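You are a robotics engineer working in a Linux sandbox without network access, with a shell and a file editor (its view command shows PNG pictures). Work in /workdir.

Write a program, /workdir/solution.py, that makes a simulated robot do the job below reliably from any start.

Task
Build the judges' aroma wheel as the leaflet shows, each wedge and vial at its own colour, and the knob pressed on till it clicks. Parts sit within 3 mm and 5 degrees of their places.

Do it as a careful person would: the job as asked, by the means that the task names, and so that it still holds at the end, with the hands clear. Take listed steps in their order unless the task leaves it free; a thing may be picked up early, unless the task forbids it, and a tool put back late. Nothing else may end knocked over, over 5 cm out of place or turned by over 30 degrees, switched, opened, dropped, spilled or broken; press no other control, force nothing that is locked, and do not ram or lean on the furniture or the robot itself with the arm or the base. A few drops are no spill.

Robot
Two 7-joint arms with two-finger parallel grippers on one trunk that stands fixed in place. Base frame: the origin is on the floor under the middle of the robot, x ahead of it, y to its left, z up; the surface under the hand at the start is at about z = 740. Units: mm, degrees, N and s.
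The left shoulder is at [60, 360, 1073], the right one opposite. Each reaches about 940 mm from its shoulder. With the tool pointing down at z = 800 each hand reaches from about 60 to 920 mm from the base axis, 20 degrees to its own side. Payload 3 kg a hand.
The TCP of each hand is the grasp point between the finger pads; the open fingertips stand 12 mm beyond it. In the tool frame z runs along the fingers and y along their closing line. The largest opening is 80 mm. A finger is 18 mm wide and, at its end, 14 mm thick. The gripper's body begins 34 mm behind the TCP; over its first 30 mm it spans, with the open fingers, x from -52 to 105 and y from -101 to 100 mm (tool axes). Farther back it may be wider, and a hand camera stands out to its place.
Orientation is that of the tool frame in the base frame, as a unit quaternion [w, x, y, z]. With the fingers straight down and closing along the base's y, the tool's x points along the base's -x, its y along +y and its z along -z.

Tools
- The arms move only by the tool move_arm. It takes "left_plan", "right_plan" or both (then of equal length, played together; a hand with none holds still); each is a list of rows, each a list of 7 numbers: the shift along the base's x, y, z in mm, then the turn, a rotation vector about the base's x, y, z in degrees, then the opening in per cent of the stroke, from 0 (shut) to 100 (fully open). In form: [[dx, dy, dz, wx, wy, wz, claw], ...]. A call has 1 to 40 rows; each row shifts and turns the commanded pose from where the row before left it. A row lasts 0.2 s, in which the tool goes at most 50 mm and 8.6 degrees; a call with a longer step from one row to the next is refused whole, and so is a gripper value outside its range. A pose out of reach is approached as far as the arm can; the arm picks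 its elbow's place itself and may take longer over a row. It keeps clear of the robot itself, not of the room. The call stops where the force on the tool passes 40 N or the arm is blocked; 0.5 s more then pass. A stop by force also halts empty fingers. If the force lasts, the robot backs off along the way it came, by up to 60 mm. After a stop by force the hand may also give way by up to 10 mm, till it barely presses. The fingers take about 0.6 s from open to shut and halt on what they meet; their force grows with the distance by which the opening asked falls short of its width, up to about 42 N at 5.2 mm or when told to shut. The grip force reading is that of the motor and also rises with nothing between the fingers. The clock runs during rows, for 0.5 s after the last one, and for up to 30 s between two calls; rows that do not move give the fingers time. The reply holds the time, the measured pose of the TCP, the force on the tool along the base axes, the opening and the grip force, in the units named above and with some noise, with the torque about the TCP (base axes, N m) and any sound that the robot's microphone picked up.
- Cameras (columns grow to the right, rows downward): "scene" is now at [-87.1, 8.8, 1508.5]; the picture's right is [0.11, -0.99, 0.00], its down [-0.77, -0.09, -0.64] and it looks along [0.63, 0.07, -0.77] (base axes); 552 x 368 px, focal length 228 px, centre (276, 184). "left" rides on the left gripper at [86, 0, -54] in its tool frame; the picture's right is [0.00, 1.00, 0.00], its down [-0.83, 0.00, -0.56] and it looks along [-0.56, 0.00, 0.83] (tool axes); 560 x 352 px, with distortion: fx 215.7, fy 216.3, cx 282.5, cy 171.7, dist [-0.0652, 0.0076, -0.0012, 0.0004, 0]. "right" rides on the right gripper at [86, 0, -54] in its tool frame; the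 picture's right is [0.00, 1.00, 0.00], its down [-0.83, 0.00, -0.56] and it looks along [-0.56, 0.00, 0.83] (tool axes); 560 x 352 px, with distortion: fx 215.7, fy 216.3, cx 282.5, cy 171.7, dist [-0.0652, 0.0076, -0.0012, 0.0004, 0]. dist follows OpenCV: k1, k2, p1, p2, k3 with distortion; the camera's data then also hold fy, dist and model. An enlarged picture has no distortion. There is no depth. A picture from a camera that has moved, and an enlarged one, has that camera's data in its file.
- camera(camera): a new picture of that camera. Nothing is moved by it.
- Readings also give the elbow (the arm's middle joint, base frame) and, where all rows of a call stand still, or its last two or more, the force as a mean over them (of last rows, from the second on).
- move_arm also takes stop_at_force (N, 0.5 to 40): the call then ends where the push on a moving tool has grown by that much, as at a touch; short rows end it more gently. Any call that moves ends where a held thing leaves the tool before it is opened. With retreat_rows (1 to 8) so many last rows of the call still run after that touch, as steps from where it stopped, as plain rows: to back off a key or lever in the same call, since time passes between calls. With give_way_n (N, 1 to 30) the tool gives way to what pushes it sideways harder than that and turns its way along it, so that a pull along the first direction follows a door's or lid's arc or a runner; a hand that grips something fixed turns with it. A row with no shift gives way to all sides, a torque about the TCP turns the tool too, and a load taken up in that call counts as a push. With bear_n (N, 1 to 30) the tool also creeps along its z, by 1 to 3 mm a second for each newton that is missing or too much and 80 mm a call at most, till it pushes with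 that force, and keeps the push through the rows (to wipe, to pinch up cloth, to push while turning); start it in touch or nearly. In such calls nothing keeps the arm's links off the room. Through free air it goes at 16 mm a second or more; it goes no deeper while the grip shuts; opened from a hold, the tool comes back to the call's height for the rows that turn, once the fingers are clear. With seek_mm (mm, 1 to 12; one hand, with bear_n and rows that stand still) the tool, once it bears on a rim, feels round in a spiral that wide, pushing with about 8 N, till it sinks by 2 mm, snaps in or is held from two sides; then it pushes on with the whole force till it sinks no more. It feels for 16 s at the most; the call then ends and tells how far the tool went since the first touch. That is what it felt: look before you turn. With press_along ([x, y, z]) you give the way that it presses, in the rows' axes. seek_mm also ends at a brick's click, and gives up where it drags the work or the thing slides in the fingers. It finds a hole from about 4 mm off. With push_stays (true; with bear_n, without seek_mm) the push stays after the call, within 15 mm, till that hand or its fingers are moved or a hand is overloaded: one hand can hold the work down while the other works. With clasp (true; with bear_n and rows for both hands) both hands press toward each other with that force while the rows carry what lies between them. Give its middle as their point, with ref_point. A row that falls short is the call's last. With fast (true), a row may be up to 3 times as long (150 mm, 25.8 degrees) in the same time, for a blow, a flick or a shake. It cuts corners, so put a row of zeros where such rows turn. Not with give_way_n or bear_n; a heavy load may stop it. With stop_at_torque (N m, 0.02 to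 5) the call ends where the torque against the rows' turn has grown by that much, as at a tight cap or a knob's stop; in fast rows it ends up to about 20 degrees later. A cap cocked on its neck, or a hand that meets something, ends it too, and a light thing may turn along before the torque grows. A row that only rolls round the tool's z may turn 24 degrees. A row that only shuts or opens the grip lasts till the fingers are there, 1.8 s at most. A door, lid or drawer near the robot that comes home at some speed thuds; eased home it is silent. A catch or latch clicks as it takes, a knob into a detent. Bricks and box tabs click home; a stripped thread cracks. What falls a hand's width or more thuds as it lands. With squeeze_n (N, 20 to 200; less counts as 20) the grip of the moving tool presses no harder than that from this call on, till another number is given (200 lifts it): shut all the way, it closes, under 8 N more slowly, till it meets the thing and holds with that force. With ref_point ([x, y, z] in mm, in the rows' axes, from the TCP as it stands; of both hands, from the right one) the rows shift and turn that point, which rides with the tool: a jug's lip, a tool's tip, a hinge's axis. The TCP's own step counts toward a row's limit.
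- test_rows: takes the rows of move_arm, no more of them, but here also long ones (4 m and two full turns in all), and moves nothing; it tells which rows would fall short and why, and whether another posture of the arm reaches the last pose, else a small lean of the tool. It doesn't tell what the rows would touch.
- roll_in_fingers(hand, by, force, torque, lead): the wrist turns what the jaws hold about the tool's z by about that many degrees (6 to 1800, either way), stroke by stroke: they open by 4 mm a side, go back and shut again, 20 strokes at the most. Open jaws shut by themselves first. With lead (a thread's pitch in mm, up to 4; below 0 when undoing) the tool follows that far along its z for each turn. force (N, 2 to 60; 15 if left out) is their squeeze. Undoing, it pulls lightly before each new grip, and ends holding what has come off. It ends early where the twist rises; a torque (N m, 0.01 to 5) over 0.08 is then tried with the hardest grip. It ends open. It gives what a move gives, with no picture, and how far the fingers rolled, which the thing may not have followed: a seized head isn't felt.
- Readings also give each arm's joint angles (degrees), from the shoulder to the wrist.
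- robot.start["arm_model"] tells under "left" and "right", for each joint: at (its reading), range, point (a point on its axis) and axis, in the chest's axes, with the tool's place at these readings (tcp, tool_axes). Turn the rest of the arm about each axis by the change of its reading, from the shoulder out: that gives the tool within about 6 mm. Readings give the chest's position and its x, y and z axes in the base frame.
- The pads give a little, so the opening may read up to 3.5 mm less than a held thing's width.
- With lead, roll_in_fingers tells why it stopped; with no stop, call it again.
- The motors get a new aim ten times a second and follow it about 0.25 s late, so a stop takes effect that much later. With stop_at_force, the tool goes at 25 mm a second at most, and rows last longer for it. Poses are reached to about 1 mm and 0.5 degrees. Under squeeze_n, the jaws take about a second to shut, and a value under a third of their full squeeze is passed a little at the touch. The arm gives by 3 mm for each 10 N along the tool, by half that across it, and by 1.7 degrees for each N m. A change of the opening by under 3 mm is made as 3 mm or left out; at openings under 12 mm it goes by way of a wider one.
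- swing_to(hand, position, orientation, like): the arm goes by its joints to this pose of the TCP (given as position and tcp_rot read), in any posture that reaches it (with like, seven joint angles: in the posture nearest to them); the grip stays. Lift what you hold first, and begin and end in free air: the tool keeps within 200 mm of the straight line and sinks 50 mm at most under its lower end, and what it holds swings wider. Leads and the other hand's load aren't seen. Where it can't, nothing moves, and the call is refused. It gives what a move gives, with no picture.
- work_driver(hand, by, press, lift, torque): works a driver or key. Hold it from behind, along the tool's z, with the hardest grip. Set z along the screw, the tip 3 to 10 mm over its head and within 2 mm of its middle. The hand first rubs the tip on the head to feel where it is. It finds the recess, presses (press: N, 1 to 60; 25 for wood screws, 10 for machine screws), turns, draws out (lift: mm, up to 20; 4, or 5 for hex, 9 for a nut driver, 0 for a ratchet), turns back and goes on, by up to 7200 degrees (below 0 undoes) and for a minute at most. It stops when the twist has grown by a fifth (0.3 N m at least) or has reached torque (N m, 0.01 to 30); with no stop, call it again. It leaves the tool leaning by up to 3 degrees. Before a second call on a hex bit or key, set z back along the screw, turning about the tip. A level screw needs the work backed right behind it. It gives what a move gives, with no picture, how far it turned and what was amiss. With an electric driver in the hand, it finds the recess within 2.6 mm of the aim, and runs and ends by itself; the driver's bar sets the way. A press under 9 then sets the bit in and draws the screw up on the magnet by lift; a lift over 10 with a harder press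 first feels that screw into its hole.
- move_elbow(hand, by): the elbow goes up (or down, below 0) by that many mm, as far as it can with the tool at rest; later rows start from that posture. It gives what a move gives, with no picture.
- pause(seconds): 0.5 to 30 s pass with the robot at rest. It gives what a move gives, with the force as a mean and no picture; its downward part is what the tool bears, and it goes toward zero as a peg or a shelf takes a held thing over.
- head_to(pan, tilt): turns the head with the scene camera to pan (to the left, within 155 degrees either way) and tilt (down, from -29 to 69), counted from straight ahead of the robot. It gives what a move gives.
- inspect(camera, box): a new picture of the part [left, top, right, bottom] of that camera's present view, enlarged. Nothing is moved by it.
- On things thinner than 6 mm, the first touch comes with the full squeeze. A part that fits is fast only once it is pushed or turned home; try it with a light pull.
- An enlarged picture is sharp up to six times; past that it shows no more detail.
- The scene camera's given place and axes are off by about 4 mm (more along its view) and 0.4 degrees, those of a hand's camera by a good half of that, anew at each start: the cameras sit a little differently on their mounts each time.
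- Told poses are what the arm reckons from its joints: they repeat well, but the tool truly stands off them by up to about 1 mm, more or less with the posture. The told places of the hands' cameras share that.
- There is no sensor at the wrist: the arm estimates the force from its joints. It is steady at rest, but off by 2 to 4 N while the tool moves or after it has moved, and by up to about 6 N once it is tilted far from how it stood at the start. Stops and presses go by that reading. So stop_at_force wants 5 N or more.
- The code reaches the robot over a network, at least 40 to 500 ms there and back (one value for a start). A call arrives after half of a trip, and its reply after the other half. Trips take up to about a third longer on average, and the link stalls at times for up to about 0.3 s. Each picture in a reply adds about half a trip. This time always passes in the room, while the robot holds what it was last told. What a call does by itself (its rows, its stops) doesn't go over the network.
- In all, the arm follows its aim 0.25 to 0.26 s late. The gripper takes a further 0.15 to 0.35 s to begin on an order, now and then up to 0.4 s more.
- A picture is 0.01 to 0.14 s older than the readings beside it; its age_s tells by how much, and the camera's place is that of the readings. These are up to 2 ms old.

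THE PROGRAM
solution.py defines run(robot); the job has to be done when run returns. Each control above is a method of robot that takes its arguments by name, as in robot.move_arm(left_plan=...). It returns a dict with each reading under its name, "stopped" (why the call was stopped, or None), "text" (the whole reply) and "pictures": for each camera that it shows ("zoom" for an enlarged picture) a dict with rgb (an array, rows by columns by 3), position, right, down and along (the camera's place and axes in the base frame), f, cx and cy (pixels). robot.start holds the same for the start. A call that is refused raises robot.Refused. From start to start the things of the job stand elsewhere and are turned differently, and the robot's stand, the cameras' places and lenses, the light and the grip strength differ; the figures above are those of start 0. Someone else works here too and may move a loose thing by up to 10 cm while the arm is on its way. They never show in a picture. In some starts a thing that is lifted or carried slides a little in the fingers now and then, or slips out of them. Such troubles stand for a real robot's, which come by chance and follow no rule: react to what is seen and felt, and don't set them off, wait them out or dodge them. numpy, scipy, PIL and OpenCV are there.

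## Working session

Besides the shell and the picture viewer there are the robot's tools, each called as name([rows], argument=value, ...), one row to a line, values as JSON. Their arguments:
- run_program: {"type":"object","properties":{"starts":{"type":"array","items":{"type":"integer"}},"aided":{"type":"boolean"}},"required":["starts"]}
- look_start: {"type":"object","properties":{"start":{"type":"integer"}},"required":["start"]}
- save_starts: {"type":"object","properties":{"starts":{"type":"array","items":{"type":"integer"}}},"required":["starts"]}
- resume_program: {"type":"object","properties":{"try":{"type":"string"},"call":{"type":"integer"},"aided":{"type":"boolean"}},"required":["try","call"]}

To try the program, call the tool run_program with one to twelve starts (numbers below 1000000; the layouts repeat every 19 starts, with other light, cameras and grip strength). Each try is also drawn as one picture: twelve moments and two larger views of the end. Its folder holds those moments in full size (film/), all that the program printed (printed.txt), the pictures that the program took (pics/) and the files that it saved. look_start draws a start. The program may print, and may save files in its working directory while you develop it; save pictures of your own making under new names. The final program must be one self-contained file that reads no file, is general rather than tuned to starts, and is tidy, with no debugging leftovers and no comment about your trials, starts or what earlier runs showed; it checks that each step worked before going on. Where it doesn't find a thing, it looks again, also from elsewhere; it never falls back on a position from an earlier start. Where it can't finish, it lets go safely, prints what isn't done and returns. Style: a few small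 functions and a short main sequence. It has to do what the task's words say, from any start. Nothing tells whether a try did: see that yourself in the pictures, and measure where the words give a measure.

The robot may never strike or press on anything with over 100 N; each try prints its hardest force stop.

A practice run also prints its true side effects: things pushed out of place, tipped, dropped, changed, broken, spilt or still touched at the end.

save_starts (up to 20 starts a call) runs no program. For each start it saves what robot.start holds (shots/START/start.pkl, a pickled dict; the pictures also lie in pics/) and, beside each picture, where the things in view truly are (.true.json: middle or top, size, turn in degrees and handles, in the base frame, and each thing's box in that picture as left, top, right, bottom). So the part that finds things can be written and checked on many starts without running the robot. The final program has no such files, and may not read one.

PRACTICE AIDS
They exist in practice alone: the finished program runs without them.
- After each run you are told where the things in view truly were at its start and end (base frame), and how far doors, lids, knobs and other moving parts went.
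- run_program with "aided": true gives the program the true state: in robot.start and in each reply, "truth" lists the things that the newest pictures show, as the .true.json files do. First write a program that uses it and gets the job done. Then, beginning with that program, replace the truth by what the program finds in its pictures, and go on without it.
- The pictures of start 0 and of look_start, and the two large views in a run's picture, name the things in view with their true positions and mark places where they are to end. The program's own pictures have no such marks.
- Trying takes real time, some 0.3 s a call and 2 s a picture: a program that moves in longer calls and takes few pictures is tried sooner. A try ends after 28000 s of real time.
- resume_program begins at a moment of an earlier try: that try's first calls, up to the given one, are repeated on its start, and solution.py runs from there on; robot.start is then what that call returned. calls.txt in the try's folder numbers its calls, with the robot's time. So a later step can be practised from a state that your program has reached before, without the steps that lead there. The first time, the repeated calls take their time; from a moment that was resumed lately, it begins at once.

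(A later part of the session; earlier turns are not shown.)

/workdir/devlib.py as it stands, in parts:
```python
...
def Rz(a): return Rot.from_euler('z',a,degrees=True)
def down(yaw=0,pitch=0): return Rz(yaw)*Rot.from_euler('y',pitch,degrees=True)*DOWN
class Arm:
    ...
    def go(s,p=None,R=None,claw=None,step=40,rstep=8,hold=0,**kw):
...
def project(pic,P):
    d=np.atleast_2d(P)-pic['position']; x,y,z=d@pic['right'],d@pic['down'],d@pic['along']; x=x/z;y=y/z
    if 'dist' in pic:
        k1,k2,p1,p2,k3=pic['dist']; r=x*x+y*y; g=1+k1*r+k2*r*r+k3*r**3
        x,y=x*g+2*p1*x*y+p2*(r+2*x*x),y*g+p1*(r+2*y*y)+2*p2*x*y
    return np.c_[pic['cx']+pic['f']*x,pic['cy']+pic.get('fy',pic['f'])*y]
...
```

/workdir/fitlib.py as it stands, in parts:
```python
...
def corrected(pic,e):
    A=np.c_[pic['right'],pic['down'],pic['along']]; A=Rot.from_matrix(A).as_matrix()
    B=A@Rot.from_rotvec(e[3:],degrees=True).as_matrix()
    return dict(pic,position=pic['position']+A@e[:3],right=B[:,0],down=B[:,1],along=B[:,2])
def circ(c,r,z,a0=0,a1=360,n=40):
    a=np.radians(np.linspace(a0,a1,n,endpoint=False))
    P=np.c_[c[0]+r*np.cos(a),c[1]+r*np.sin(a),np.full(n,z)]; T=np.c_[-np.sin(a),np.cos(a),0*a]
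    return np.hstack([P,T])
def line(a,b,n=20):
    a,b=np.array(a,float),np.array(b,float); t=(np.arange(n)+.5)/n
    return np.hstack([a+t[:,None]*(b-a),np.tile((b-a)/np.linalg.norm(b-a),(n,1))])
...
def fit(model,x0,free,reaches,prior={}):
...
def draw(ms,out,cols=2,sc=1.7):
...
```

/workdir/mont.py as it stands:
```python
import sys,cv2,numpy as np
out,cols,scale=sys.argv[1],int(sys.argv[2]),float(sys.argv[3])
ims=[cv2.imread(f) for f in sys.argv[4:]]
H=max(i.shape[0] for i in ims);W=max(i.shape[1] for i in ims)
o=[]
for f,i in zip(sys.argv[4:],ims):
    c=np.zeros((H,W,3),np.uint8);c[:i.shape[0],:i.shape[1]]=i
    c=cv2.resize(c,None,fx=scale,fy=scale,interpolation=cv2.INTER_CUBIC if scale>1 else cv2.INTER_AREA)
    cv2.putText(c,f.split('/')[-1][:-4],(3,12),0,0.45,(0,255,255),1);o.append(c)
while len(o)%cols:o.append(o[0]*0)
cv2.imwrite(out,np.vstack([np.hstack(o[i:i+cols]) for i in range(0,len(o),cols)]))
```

View /tmp/m.png

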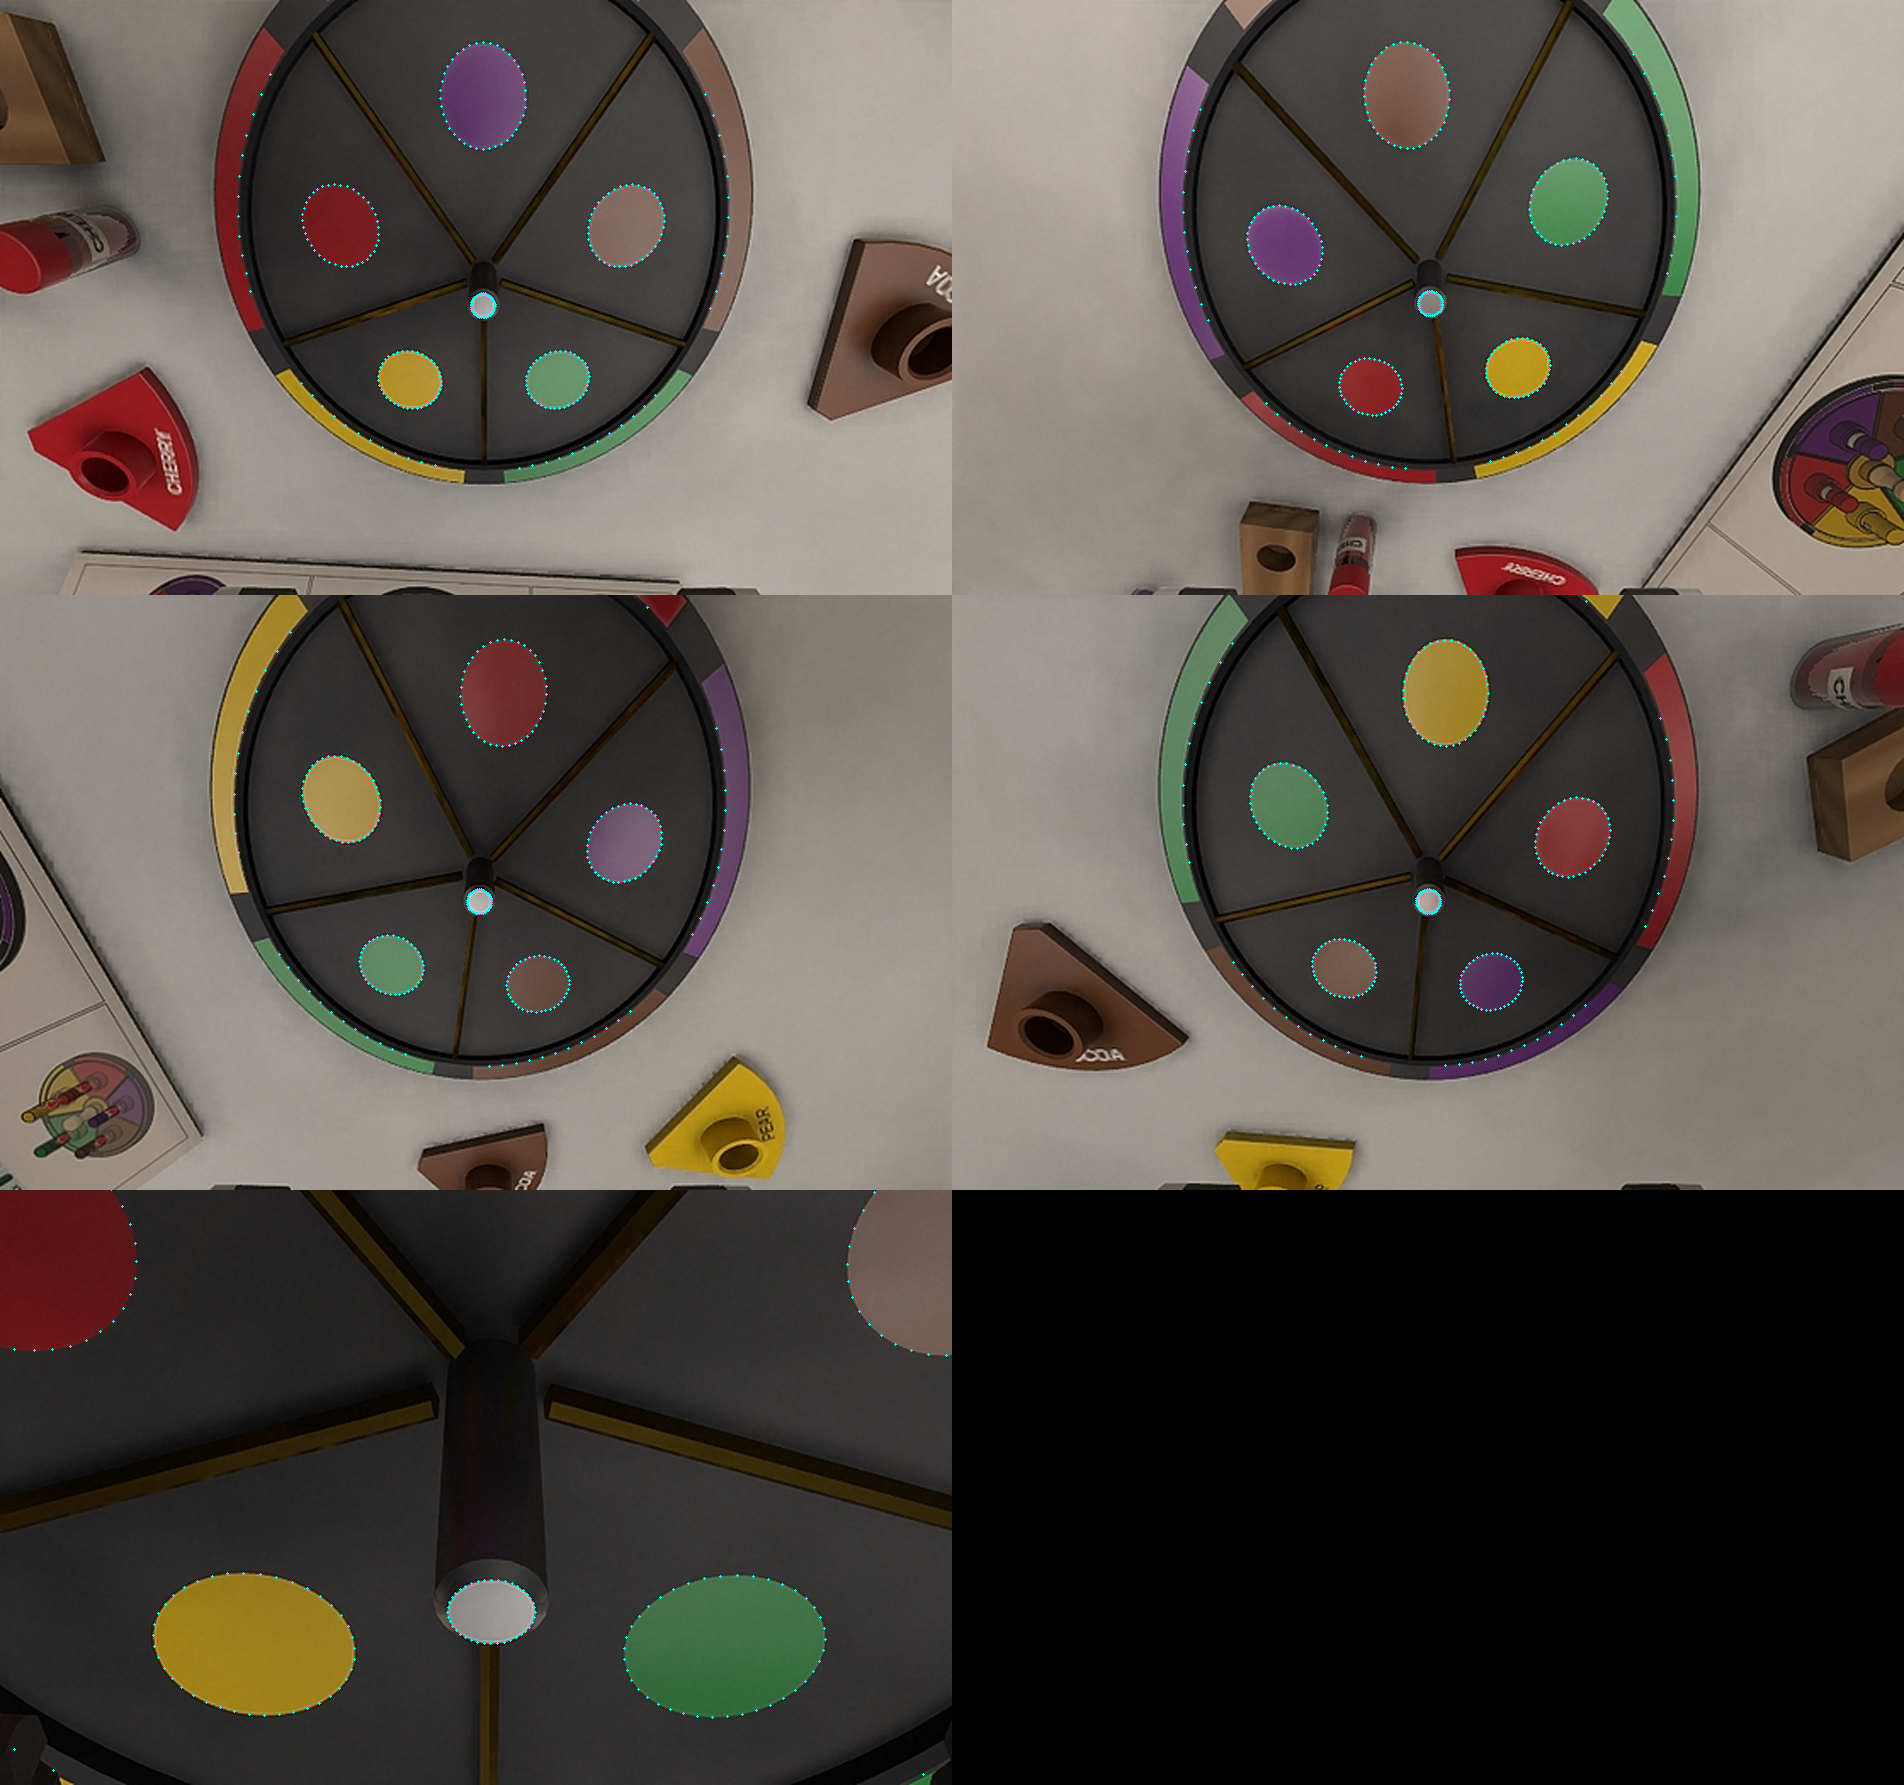

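```bash
cd /workdir; cat > meas2.py <<'E'
from fitlib import *
log=pickle.load(open('runs/005_start0/log.pkl','rb'))
E=['e0','e1','e2','e3','e4','e5']
x=pickle.load(open('/tmp/x.pkl','rb')); e=np.array([x[k] for k in E]); dz=799-x['zs']; e[:3]+=dz*np.array([0,.562,-.827]); print(e)
P={l['tag']:corrected(l['zoom'],e) for l in log}
def place(M,x):
    R=Rz(x['yaw']); return np.hstack([R.apply(M[:,:3])+[x['x'],x['y'],0],R.apply(M[:,3:])])
def wedge(x):
    # frame: wheel centre at the origin, +x outward
    h=np.radians(36); M=[circ([0,0],x['R'],x['zt'],-33,33,30)]
    for s in (1,-1):
        d=np.array([np.cos(h),s*np.sin(h),0]); n=np.array([np.sin(h),-s*np.cos(h),0])
        M.append(line(d*20+n*x['g']+[0,0,x['zt']],d*95+n*x['g']+[0,0,x['zt']],30))
    M.append(line([x['tip'],-5,x['zt']],[x['tip'],5,x['zt']],6))
    M.append(circ([x['S'],0],x['ro'],x['zs'])); M.append(circ([x['S'],0],x['ri'],x['zs']))
    M=np.vstack(M); M[:,0]-=x['S']; M=place(M,x)
    return [(P['red wedge110'],M),(P['red wedge70'],M)]
a=np.radians(79)
w=dict(x=711+7.5*np.cos(a),y=-215+7.5*np.sin(a),yaw=79,R=99,zt=749,g=2,tip=12,S=64,ro=16,ri=12.3,zs=769)
w=fit(wedge,w,['x','y','yaw'],[8,6])
w=fit(wedge,w,list(w),[6,4,3,2,2])
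def hub(x):
    c=[x['x'],x['y']]; M=np.vstack([circ(c,x['R'],x['zf']),circ(c,x['ro'],x['zt']),circ(c,x['ri'],x['zt'])])
    return [(P['brass hub110'],M),(P['brass hub70'],M)]
h=dict(x=694,y=-340,R=27,zf=744,ro=14,ri=7,zt=760)
h=fit(hub,h,['x','y'],[10,6]); h=fit(hub,h,list(h),[8,6,4,3,2])
def vial(x):
    c=[x['x'],x['y']]; M=circ(c,x['r'],x['zt'])
    return [(P['red aroma vial110'],M),(P['red aroma vial70'],M)]
v=dict(x=594,y=-168,r=11,zt=801)
v=fit(vial,v,['x','y'],[10,6]); v=fit(vial,v,list(v),[8,6,4,3,2])
draw(wedge(w)+hub(h)+vial(v),'/tmp/m.png')
# knob outline
p=P['centre knob110']
g=np.arange(-40,40,.1); U,V=np.meshgrid(g,g[150:-150]); a=np.radians(185); 
ax=np.array([np.sin(a)*-1,np.cos(a),0]); ax=np.array([np.cos(np.radians(95)),np.sin(np.radians(95)),0]); n=np.array([ax[1],-ax[0],0])
ims=[]
for t in ('centre knob110',):
    uv=project(P[t],np.array([716,-549,754.3])+U.reshape(-1,1)*ax+V.reshape(-1,1)*n).reshape(*U.shape,2).astype(np.float32)-.5
    im=cv2.remap(P[t]['rgb'][...,::-1],uv[...,0],uv[...,1],cv2.INTER_CUBIC); im=cv2.resize(im,None,fx=2,fy=2)
    for k in range(0,1600,100): cv2.line(im,(k,0),(k,1000),(255,255,0),1); cv2.line(im,(0,k),(1600,k),(255,255,0),1)
    cv2.imwrite('/tmp/k.png',im)
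E
python3 meas2.py
```

```text
[-0.65611719  1.07487458 -1.65068147 -0.20359914  0.20503592 -0.33644031]
med 1.16 {'x': 711.51, 'y': -205.13, 'yaw': 79.43}
med 0.216 {'x': 711.63, 'y': -206.34, 'yaw': 79.08, 'R': 98.77, 'zt': 750.42, 'g': 2.44, 'tip': 12.8, 'S': 63.21, 'ro': 17.0, 'ri': 13.53, 'zs': 769.61}
med 0.907 {'x': 694.35, 'y': -338.9}
med 0.253 {'x': 694.34, 'y': -338.94, 'R': 26.37, 'zf': 744.92, 'ro': 14.07, 'ri': 7.18, 'zt': 759.93}
med 1.13 {'x': 594.35, 'y': -166.56}
med 0.27 {'x': 593.86, 'y': -166.38, 'r': 10.7, 'zt': 802.04}
```

View /tmp/m.png

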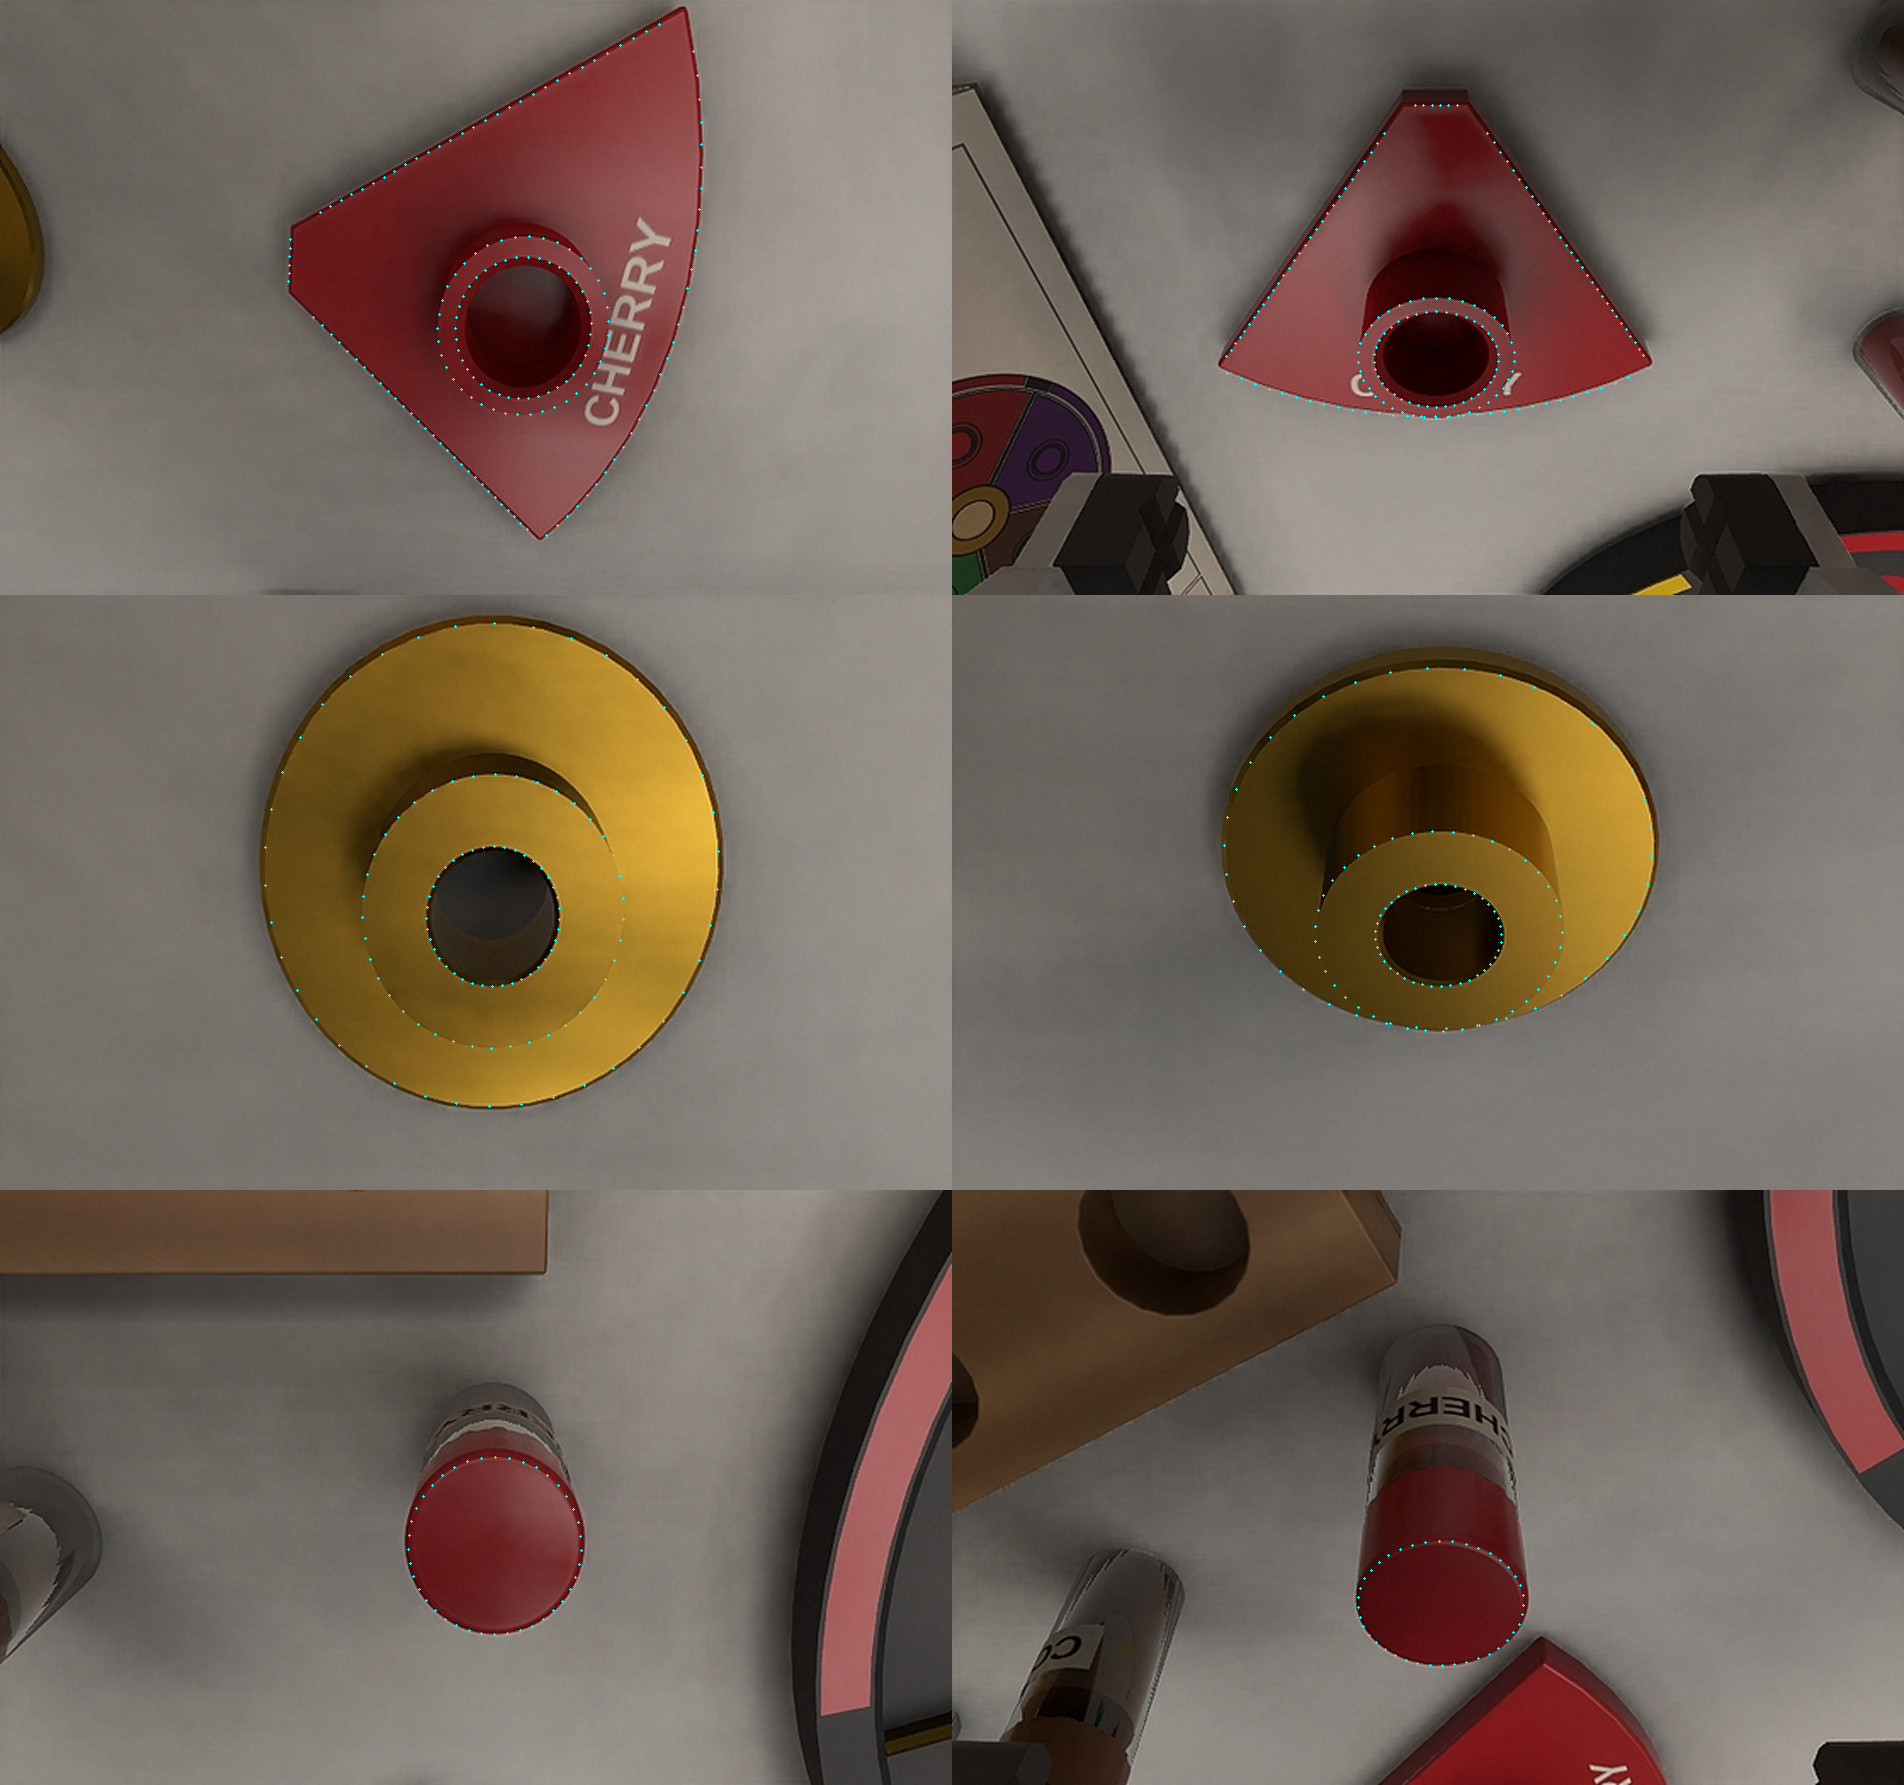

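View /tmp/k.png

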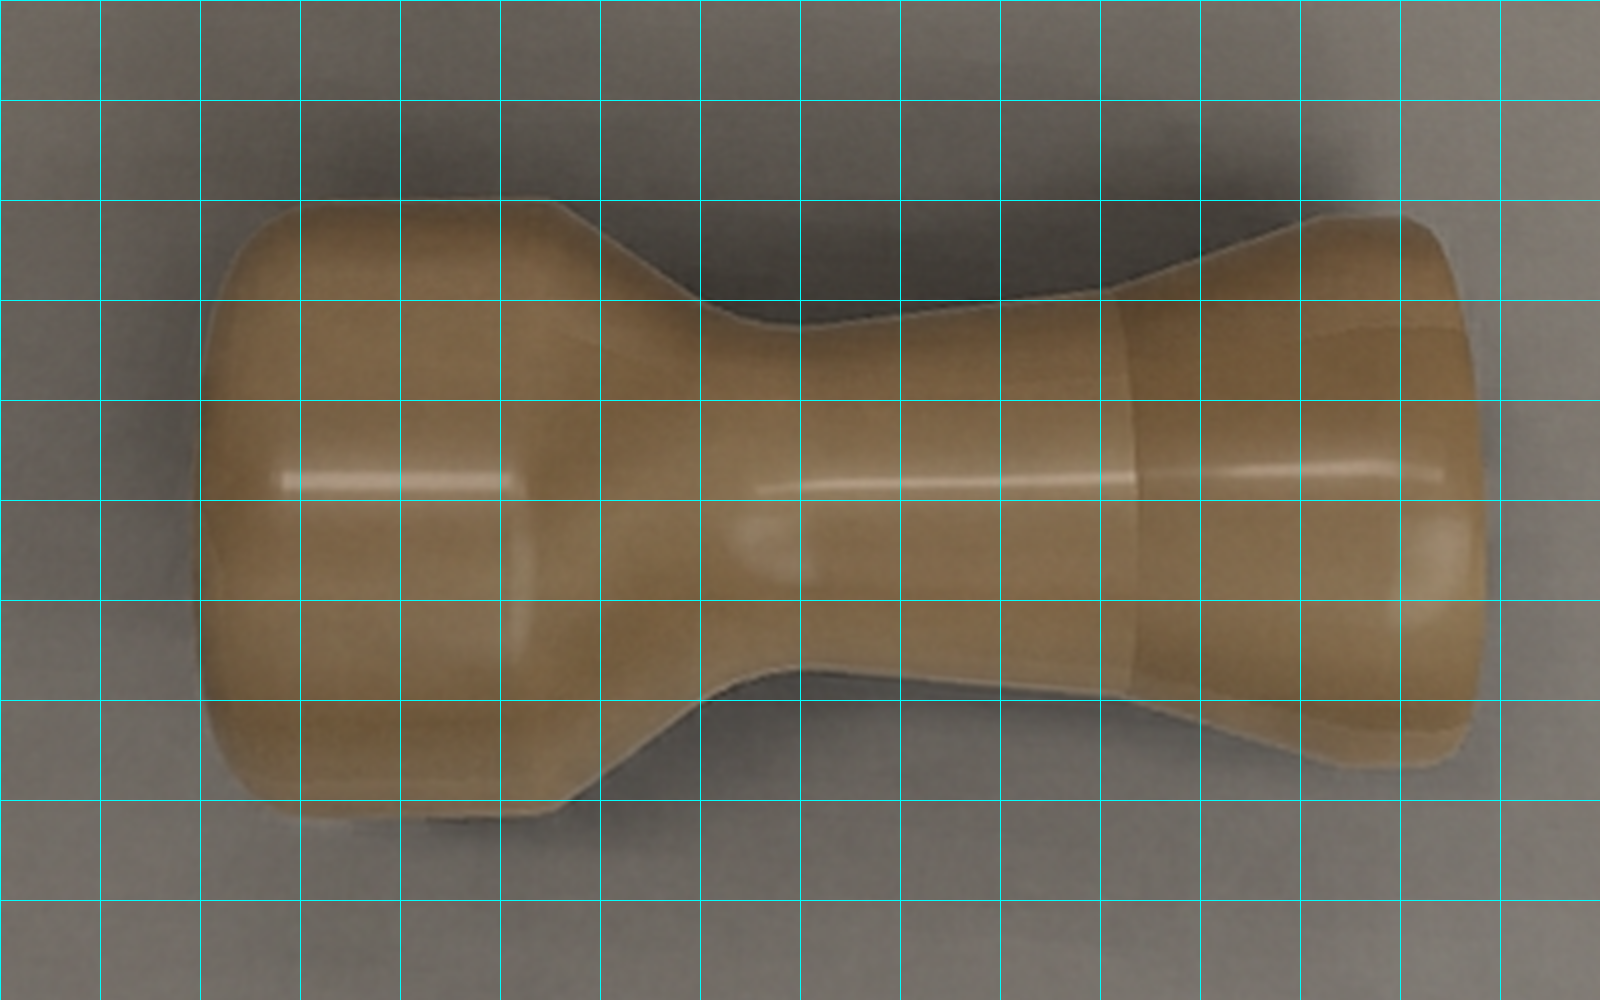

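```bash
cd /workdir; cat devlib.py > solution.py; cat >> solution.py <<'E'
def run(robot):
    L,R=Arm(robot,'left'),Arm(robot,'right'); log=[]
    def shot(cam,box,tag):
        r=robot.inspect(camera=cam,box=box); log.append(dict(tag=tag,zoom=r['pictures']['zoom'],p=R.p.copy(),q=R.R.as_quat(),open=R.open,lp=L.p.copy()))
    # left camera looks level toward -y
    cam=down(-90,-55.8)
    L.go([450,300,1100],down(-90)); L.go([450,200,1080],cam)
    print(L.r['text'])
    for yaw,claw in ((0,100),(90,100),(90,40),(180,0)):
        R.go([450,-330,950],down(yaw),claw=claw,hold=3)
        shot('left',[180,90,385,220],f'side{yaw}_{claw}')
        shot('left',[230,140,335,206],f'close{yaw}_{claw}')
    R.go([450,-330,950],down(90)); R.go([450,-330,950],down(0))
    shot('left',[100,0,500,260],'arm')
    L.go([450,300,1100],down(-90)); L.go([450,500,1100],down(0)); R.go([400,-600,1100])
    for b in ([130,70,300,183],[280,70,450,183]): shot('scene',b,'back')
    pickle.dump(log,open('log.pkl','wb'))
E
```

```text
(no output)
```

run_program(starts=[0])

```text
start 0: the program ran to its end; ended at 34 s after 22 calls; force stops 0; side effects: none; picture: runs/006_start0/film.png
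truly, at the start (base frame, mm): purple wedge middle [698.0, 350.0, 754.0], turned 172.0 degrees; purple aroma vial middle [447.0, -266.0, 771.0], turned 141.0 degrees; red wedge middle [711.0, -215.0, 754.0], turned 169.0 degrees; red aroma vial middle [594.0, -168.0, 771.0], turned -119.0 degrees; yellow wedge middle [487.0, 197.0, 754.0], turned -73.0 degrees; yellow aroma vial middle [369.0, -379.0, 771.0], turned 128.0 degrees; green wedge middle [368.0, 404.0, 754.0], turned 27.0 degrees; green aroma vial middle [613.0, -317.0, 771.0], turned -135.0 degrees; brown wedge middle [647.0, 207.0, 754.0], turned -119.0 degrees; brown aroma vial middle [607.0, -248.0, 771.0], turned -43.0 degrees; brass hub middle [694.0, -340.0, 750.0], turned -102.0 degrees; centre knob middle [716.0, -549.0, 754.0], turned 95.0 degrees; vial rack middle [545.0, -290.0, 751.0], turned -90.0 degrees; aroma wheel base middle [610.0, 0.0, 769.0], turned -90.0 degrees; leaflet middle [905.0, -75.0, 873.0], turned -94.0 degrees
truly, at the end (base frame, mm): purple wedge middle [698.0, 350.0, 754.0], turned 172.0 degrees; purple aroma vial middle [447.0, -266.0, 771.0], turned 141.0 degrees; red wedge middle [711.0, -215.0, 754.0], turned 169.0 degrees; red aroma vial middle [594.0, -168.0, 771.0], turned -119.0 degrees; yellow wedge middle [487.0, 197.0, 754.0], turned -73.0 degrees; yellow aroma vial middle [369.0, -379.0, 771.0], turned 128.0 degrees; green wedge middle [368.0, 404.0, 754.0], turned 27.0 degrees; green aroma vial middle [613.0, -317.0, 771.0], turned -135.0 degrees; brown wedge middle [647.0, 207.0, 754.0], turned -119.0 degrees; brown aroma vial middle [607.0, -248.0, 771.0], turned -43.0 degrees; brass hub middle [694.0, -340.0, 750.0], turned -102.0 degrees;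 centre knob middle [716.0, -549.0, 754.0], turned 95.0 degrees
time_s: 5.1
left_position: [450.1, 199.4, 1080.2]
left_tcp_rot: [0.331, 0.626, 0.625, -0.33]
left_force: [-1.0, -1.2, -0.3]
left_wrist_torque: [-0.04, -0.08, 0.06]
left_opening: 80.0
left_finger_force: 0.1
left_joint angles: [36.4, -26.4, -30.6, 150.1, 52.4, 57.4, -114.1]
left_elbow: [22.8, 439.0, 1388.1]
right_position: [531.5, -147.2, 994.7]
right_tcp_rot: [0.001, 0.0, 1.0, 0.0]
right_force: [0.3, 1.6, 1.5]
right_wrist_torque: [-0.13, -0.02, -0.09]
right_opening: 80.0
right_finger_force: 0.1
right_joint angles: [19.0, 0.2, 5.2, 130.3, 0.0, 49.4, 24.3]
right_elbow: [136.0, -326.0, 1389.1]
left joints allow a turn about the tool's z of: [170.0, -240.0]
chest position: [-0.3, 0.2, 1072.9]
chest axes: [[1.0, 0.0, 0.0002], [0.0, 1.0, -0.0001], [-0.0002, 0.0001, 1.0]]
head pan, tilt: [6.5, 50.5]
```

```bash
cd /workdir; cat > meas3.py <<'E'
from fitlib import *
log=pickle.load(open('runs/006_start0/log.pkl','rb'))
def side(l,half,res,zc,step):
    g=np.arange(-half,half,res); U,V=np.meshgrid(g,g)
    P=l['p']+np.c_[-U.ravel(),0*U.ravel(),zc-V.ravel()]
    uv=project(l['zoom'],P).reshape(*U.shape,2).astype(np.float32)-.5
    im=cv2.remap(l['zoom']['rgb'][...,::-1],uv[...,0],uv[...,1],cv2.INTER_CUBIC)
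    im=np.clip(im*1.4,0,255).astype(np.uint8); o=im.copy()
    for k in range(-400,400,step):
        u=int((k+half)/res); cv2.line(o,(u,0),(u,2000),(255,255,0),1); v=int((zc-k+half)/res); cv2.line(o,(0,v),(2000,v),(255,255,0),1)
    im=cv2.addWeighted(im,.75,o,.25,0)
    for k in range(-400,400,step*2):
        u=int((k+half)/res); v=int((zc-k+half)/res);cv2.putText(im,str(k),(u-8,12),0,.4,(0,255,255)); cv2.putText(im,str(k),(0,v+4),0,.4,(0,255,255))
    return im
T={l['tag']:l for l in log}
a=[side(T['side0_100'],150,1/3,110,10),side(T['side90_100'],150,1/3,110,10),side(T['close90_40'],75,1/6,40,5),side(T['close180_0'],75,1/6,40,5)]
cv2.imwrite('/tmp/m.png',np.vstack([np.hstack(a[:2]),np.hstack(a[2:])]))
E
python3 meas3.py; ls runs/006_start0/pics; python3 mont.py /tmp/k.png 2 1.5 $(ls runs/006_start0/pics/*zoom.png | tail -3)
```

```text
000_left.json
000_left.png
000_right.json
000_right.png
000_scene.json
000_scene.png
005_zoom.json
005_zoom.png
006_zoom.json
006_zoom.png
009_zoom.json
009_zoom.png
010_zoom.json
010_zoom.png
012_zoom.json
012_zoom.png
013_zoom.json
013_zoom.png
016_zoom.json
016_zoom.png
017_zoom.json
017_zoom.png
021_zoom.json
021_zoom.png
026_zoom.json
026_zoom.png
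027_zoom.json
027_zoom.png
```

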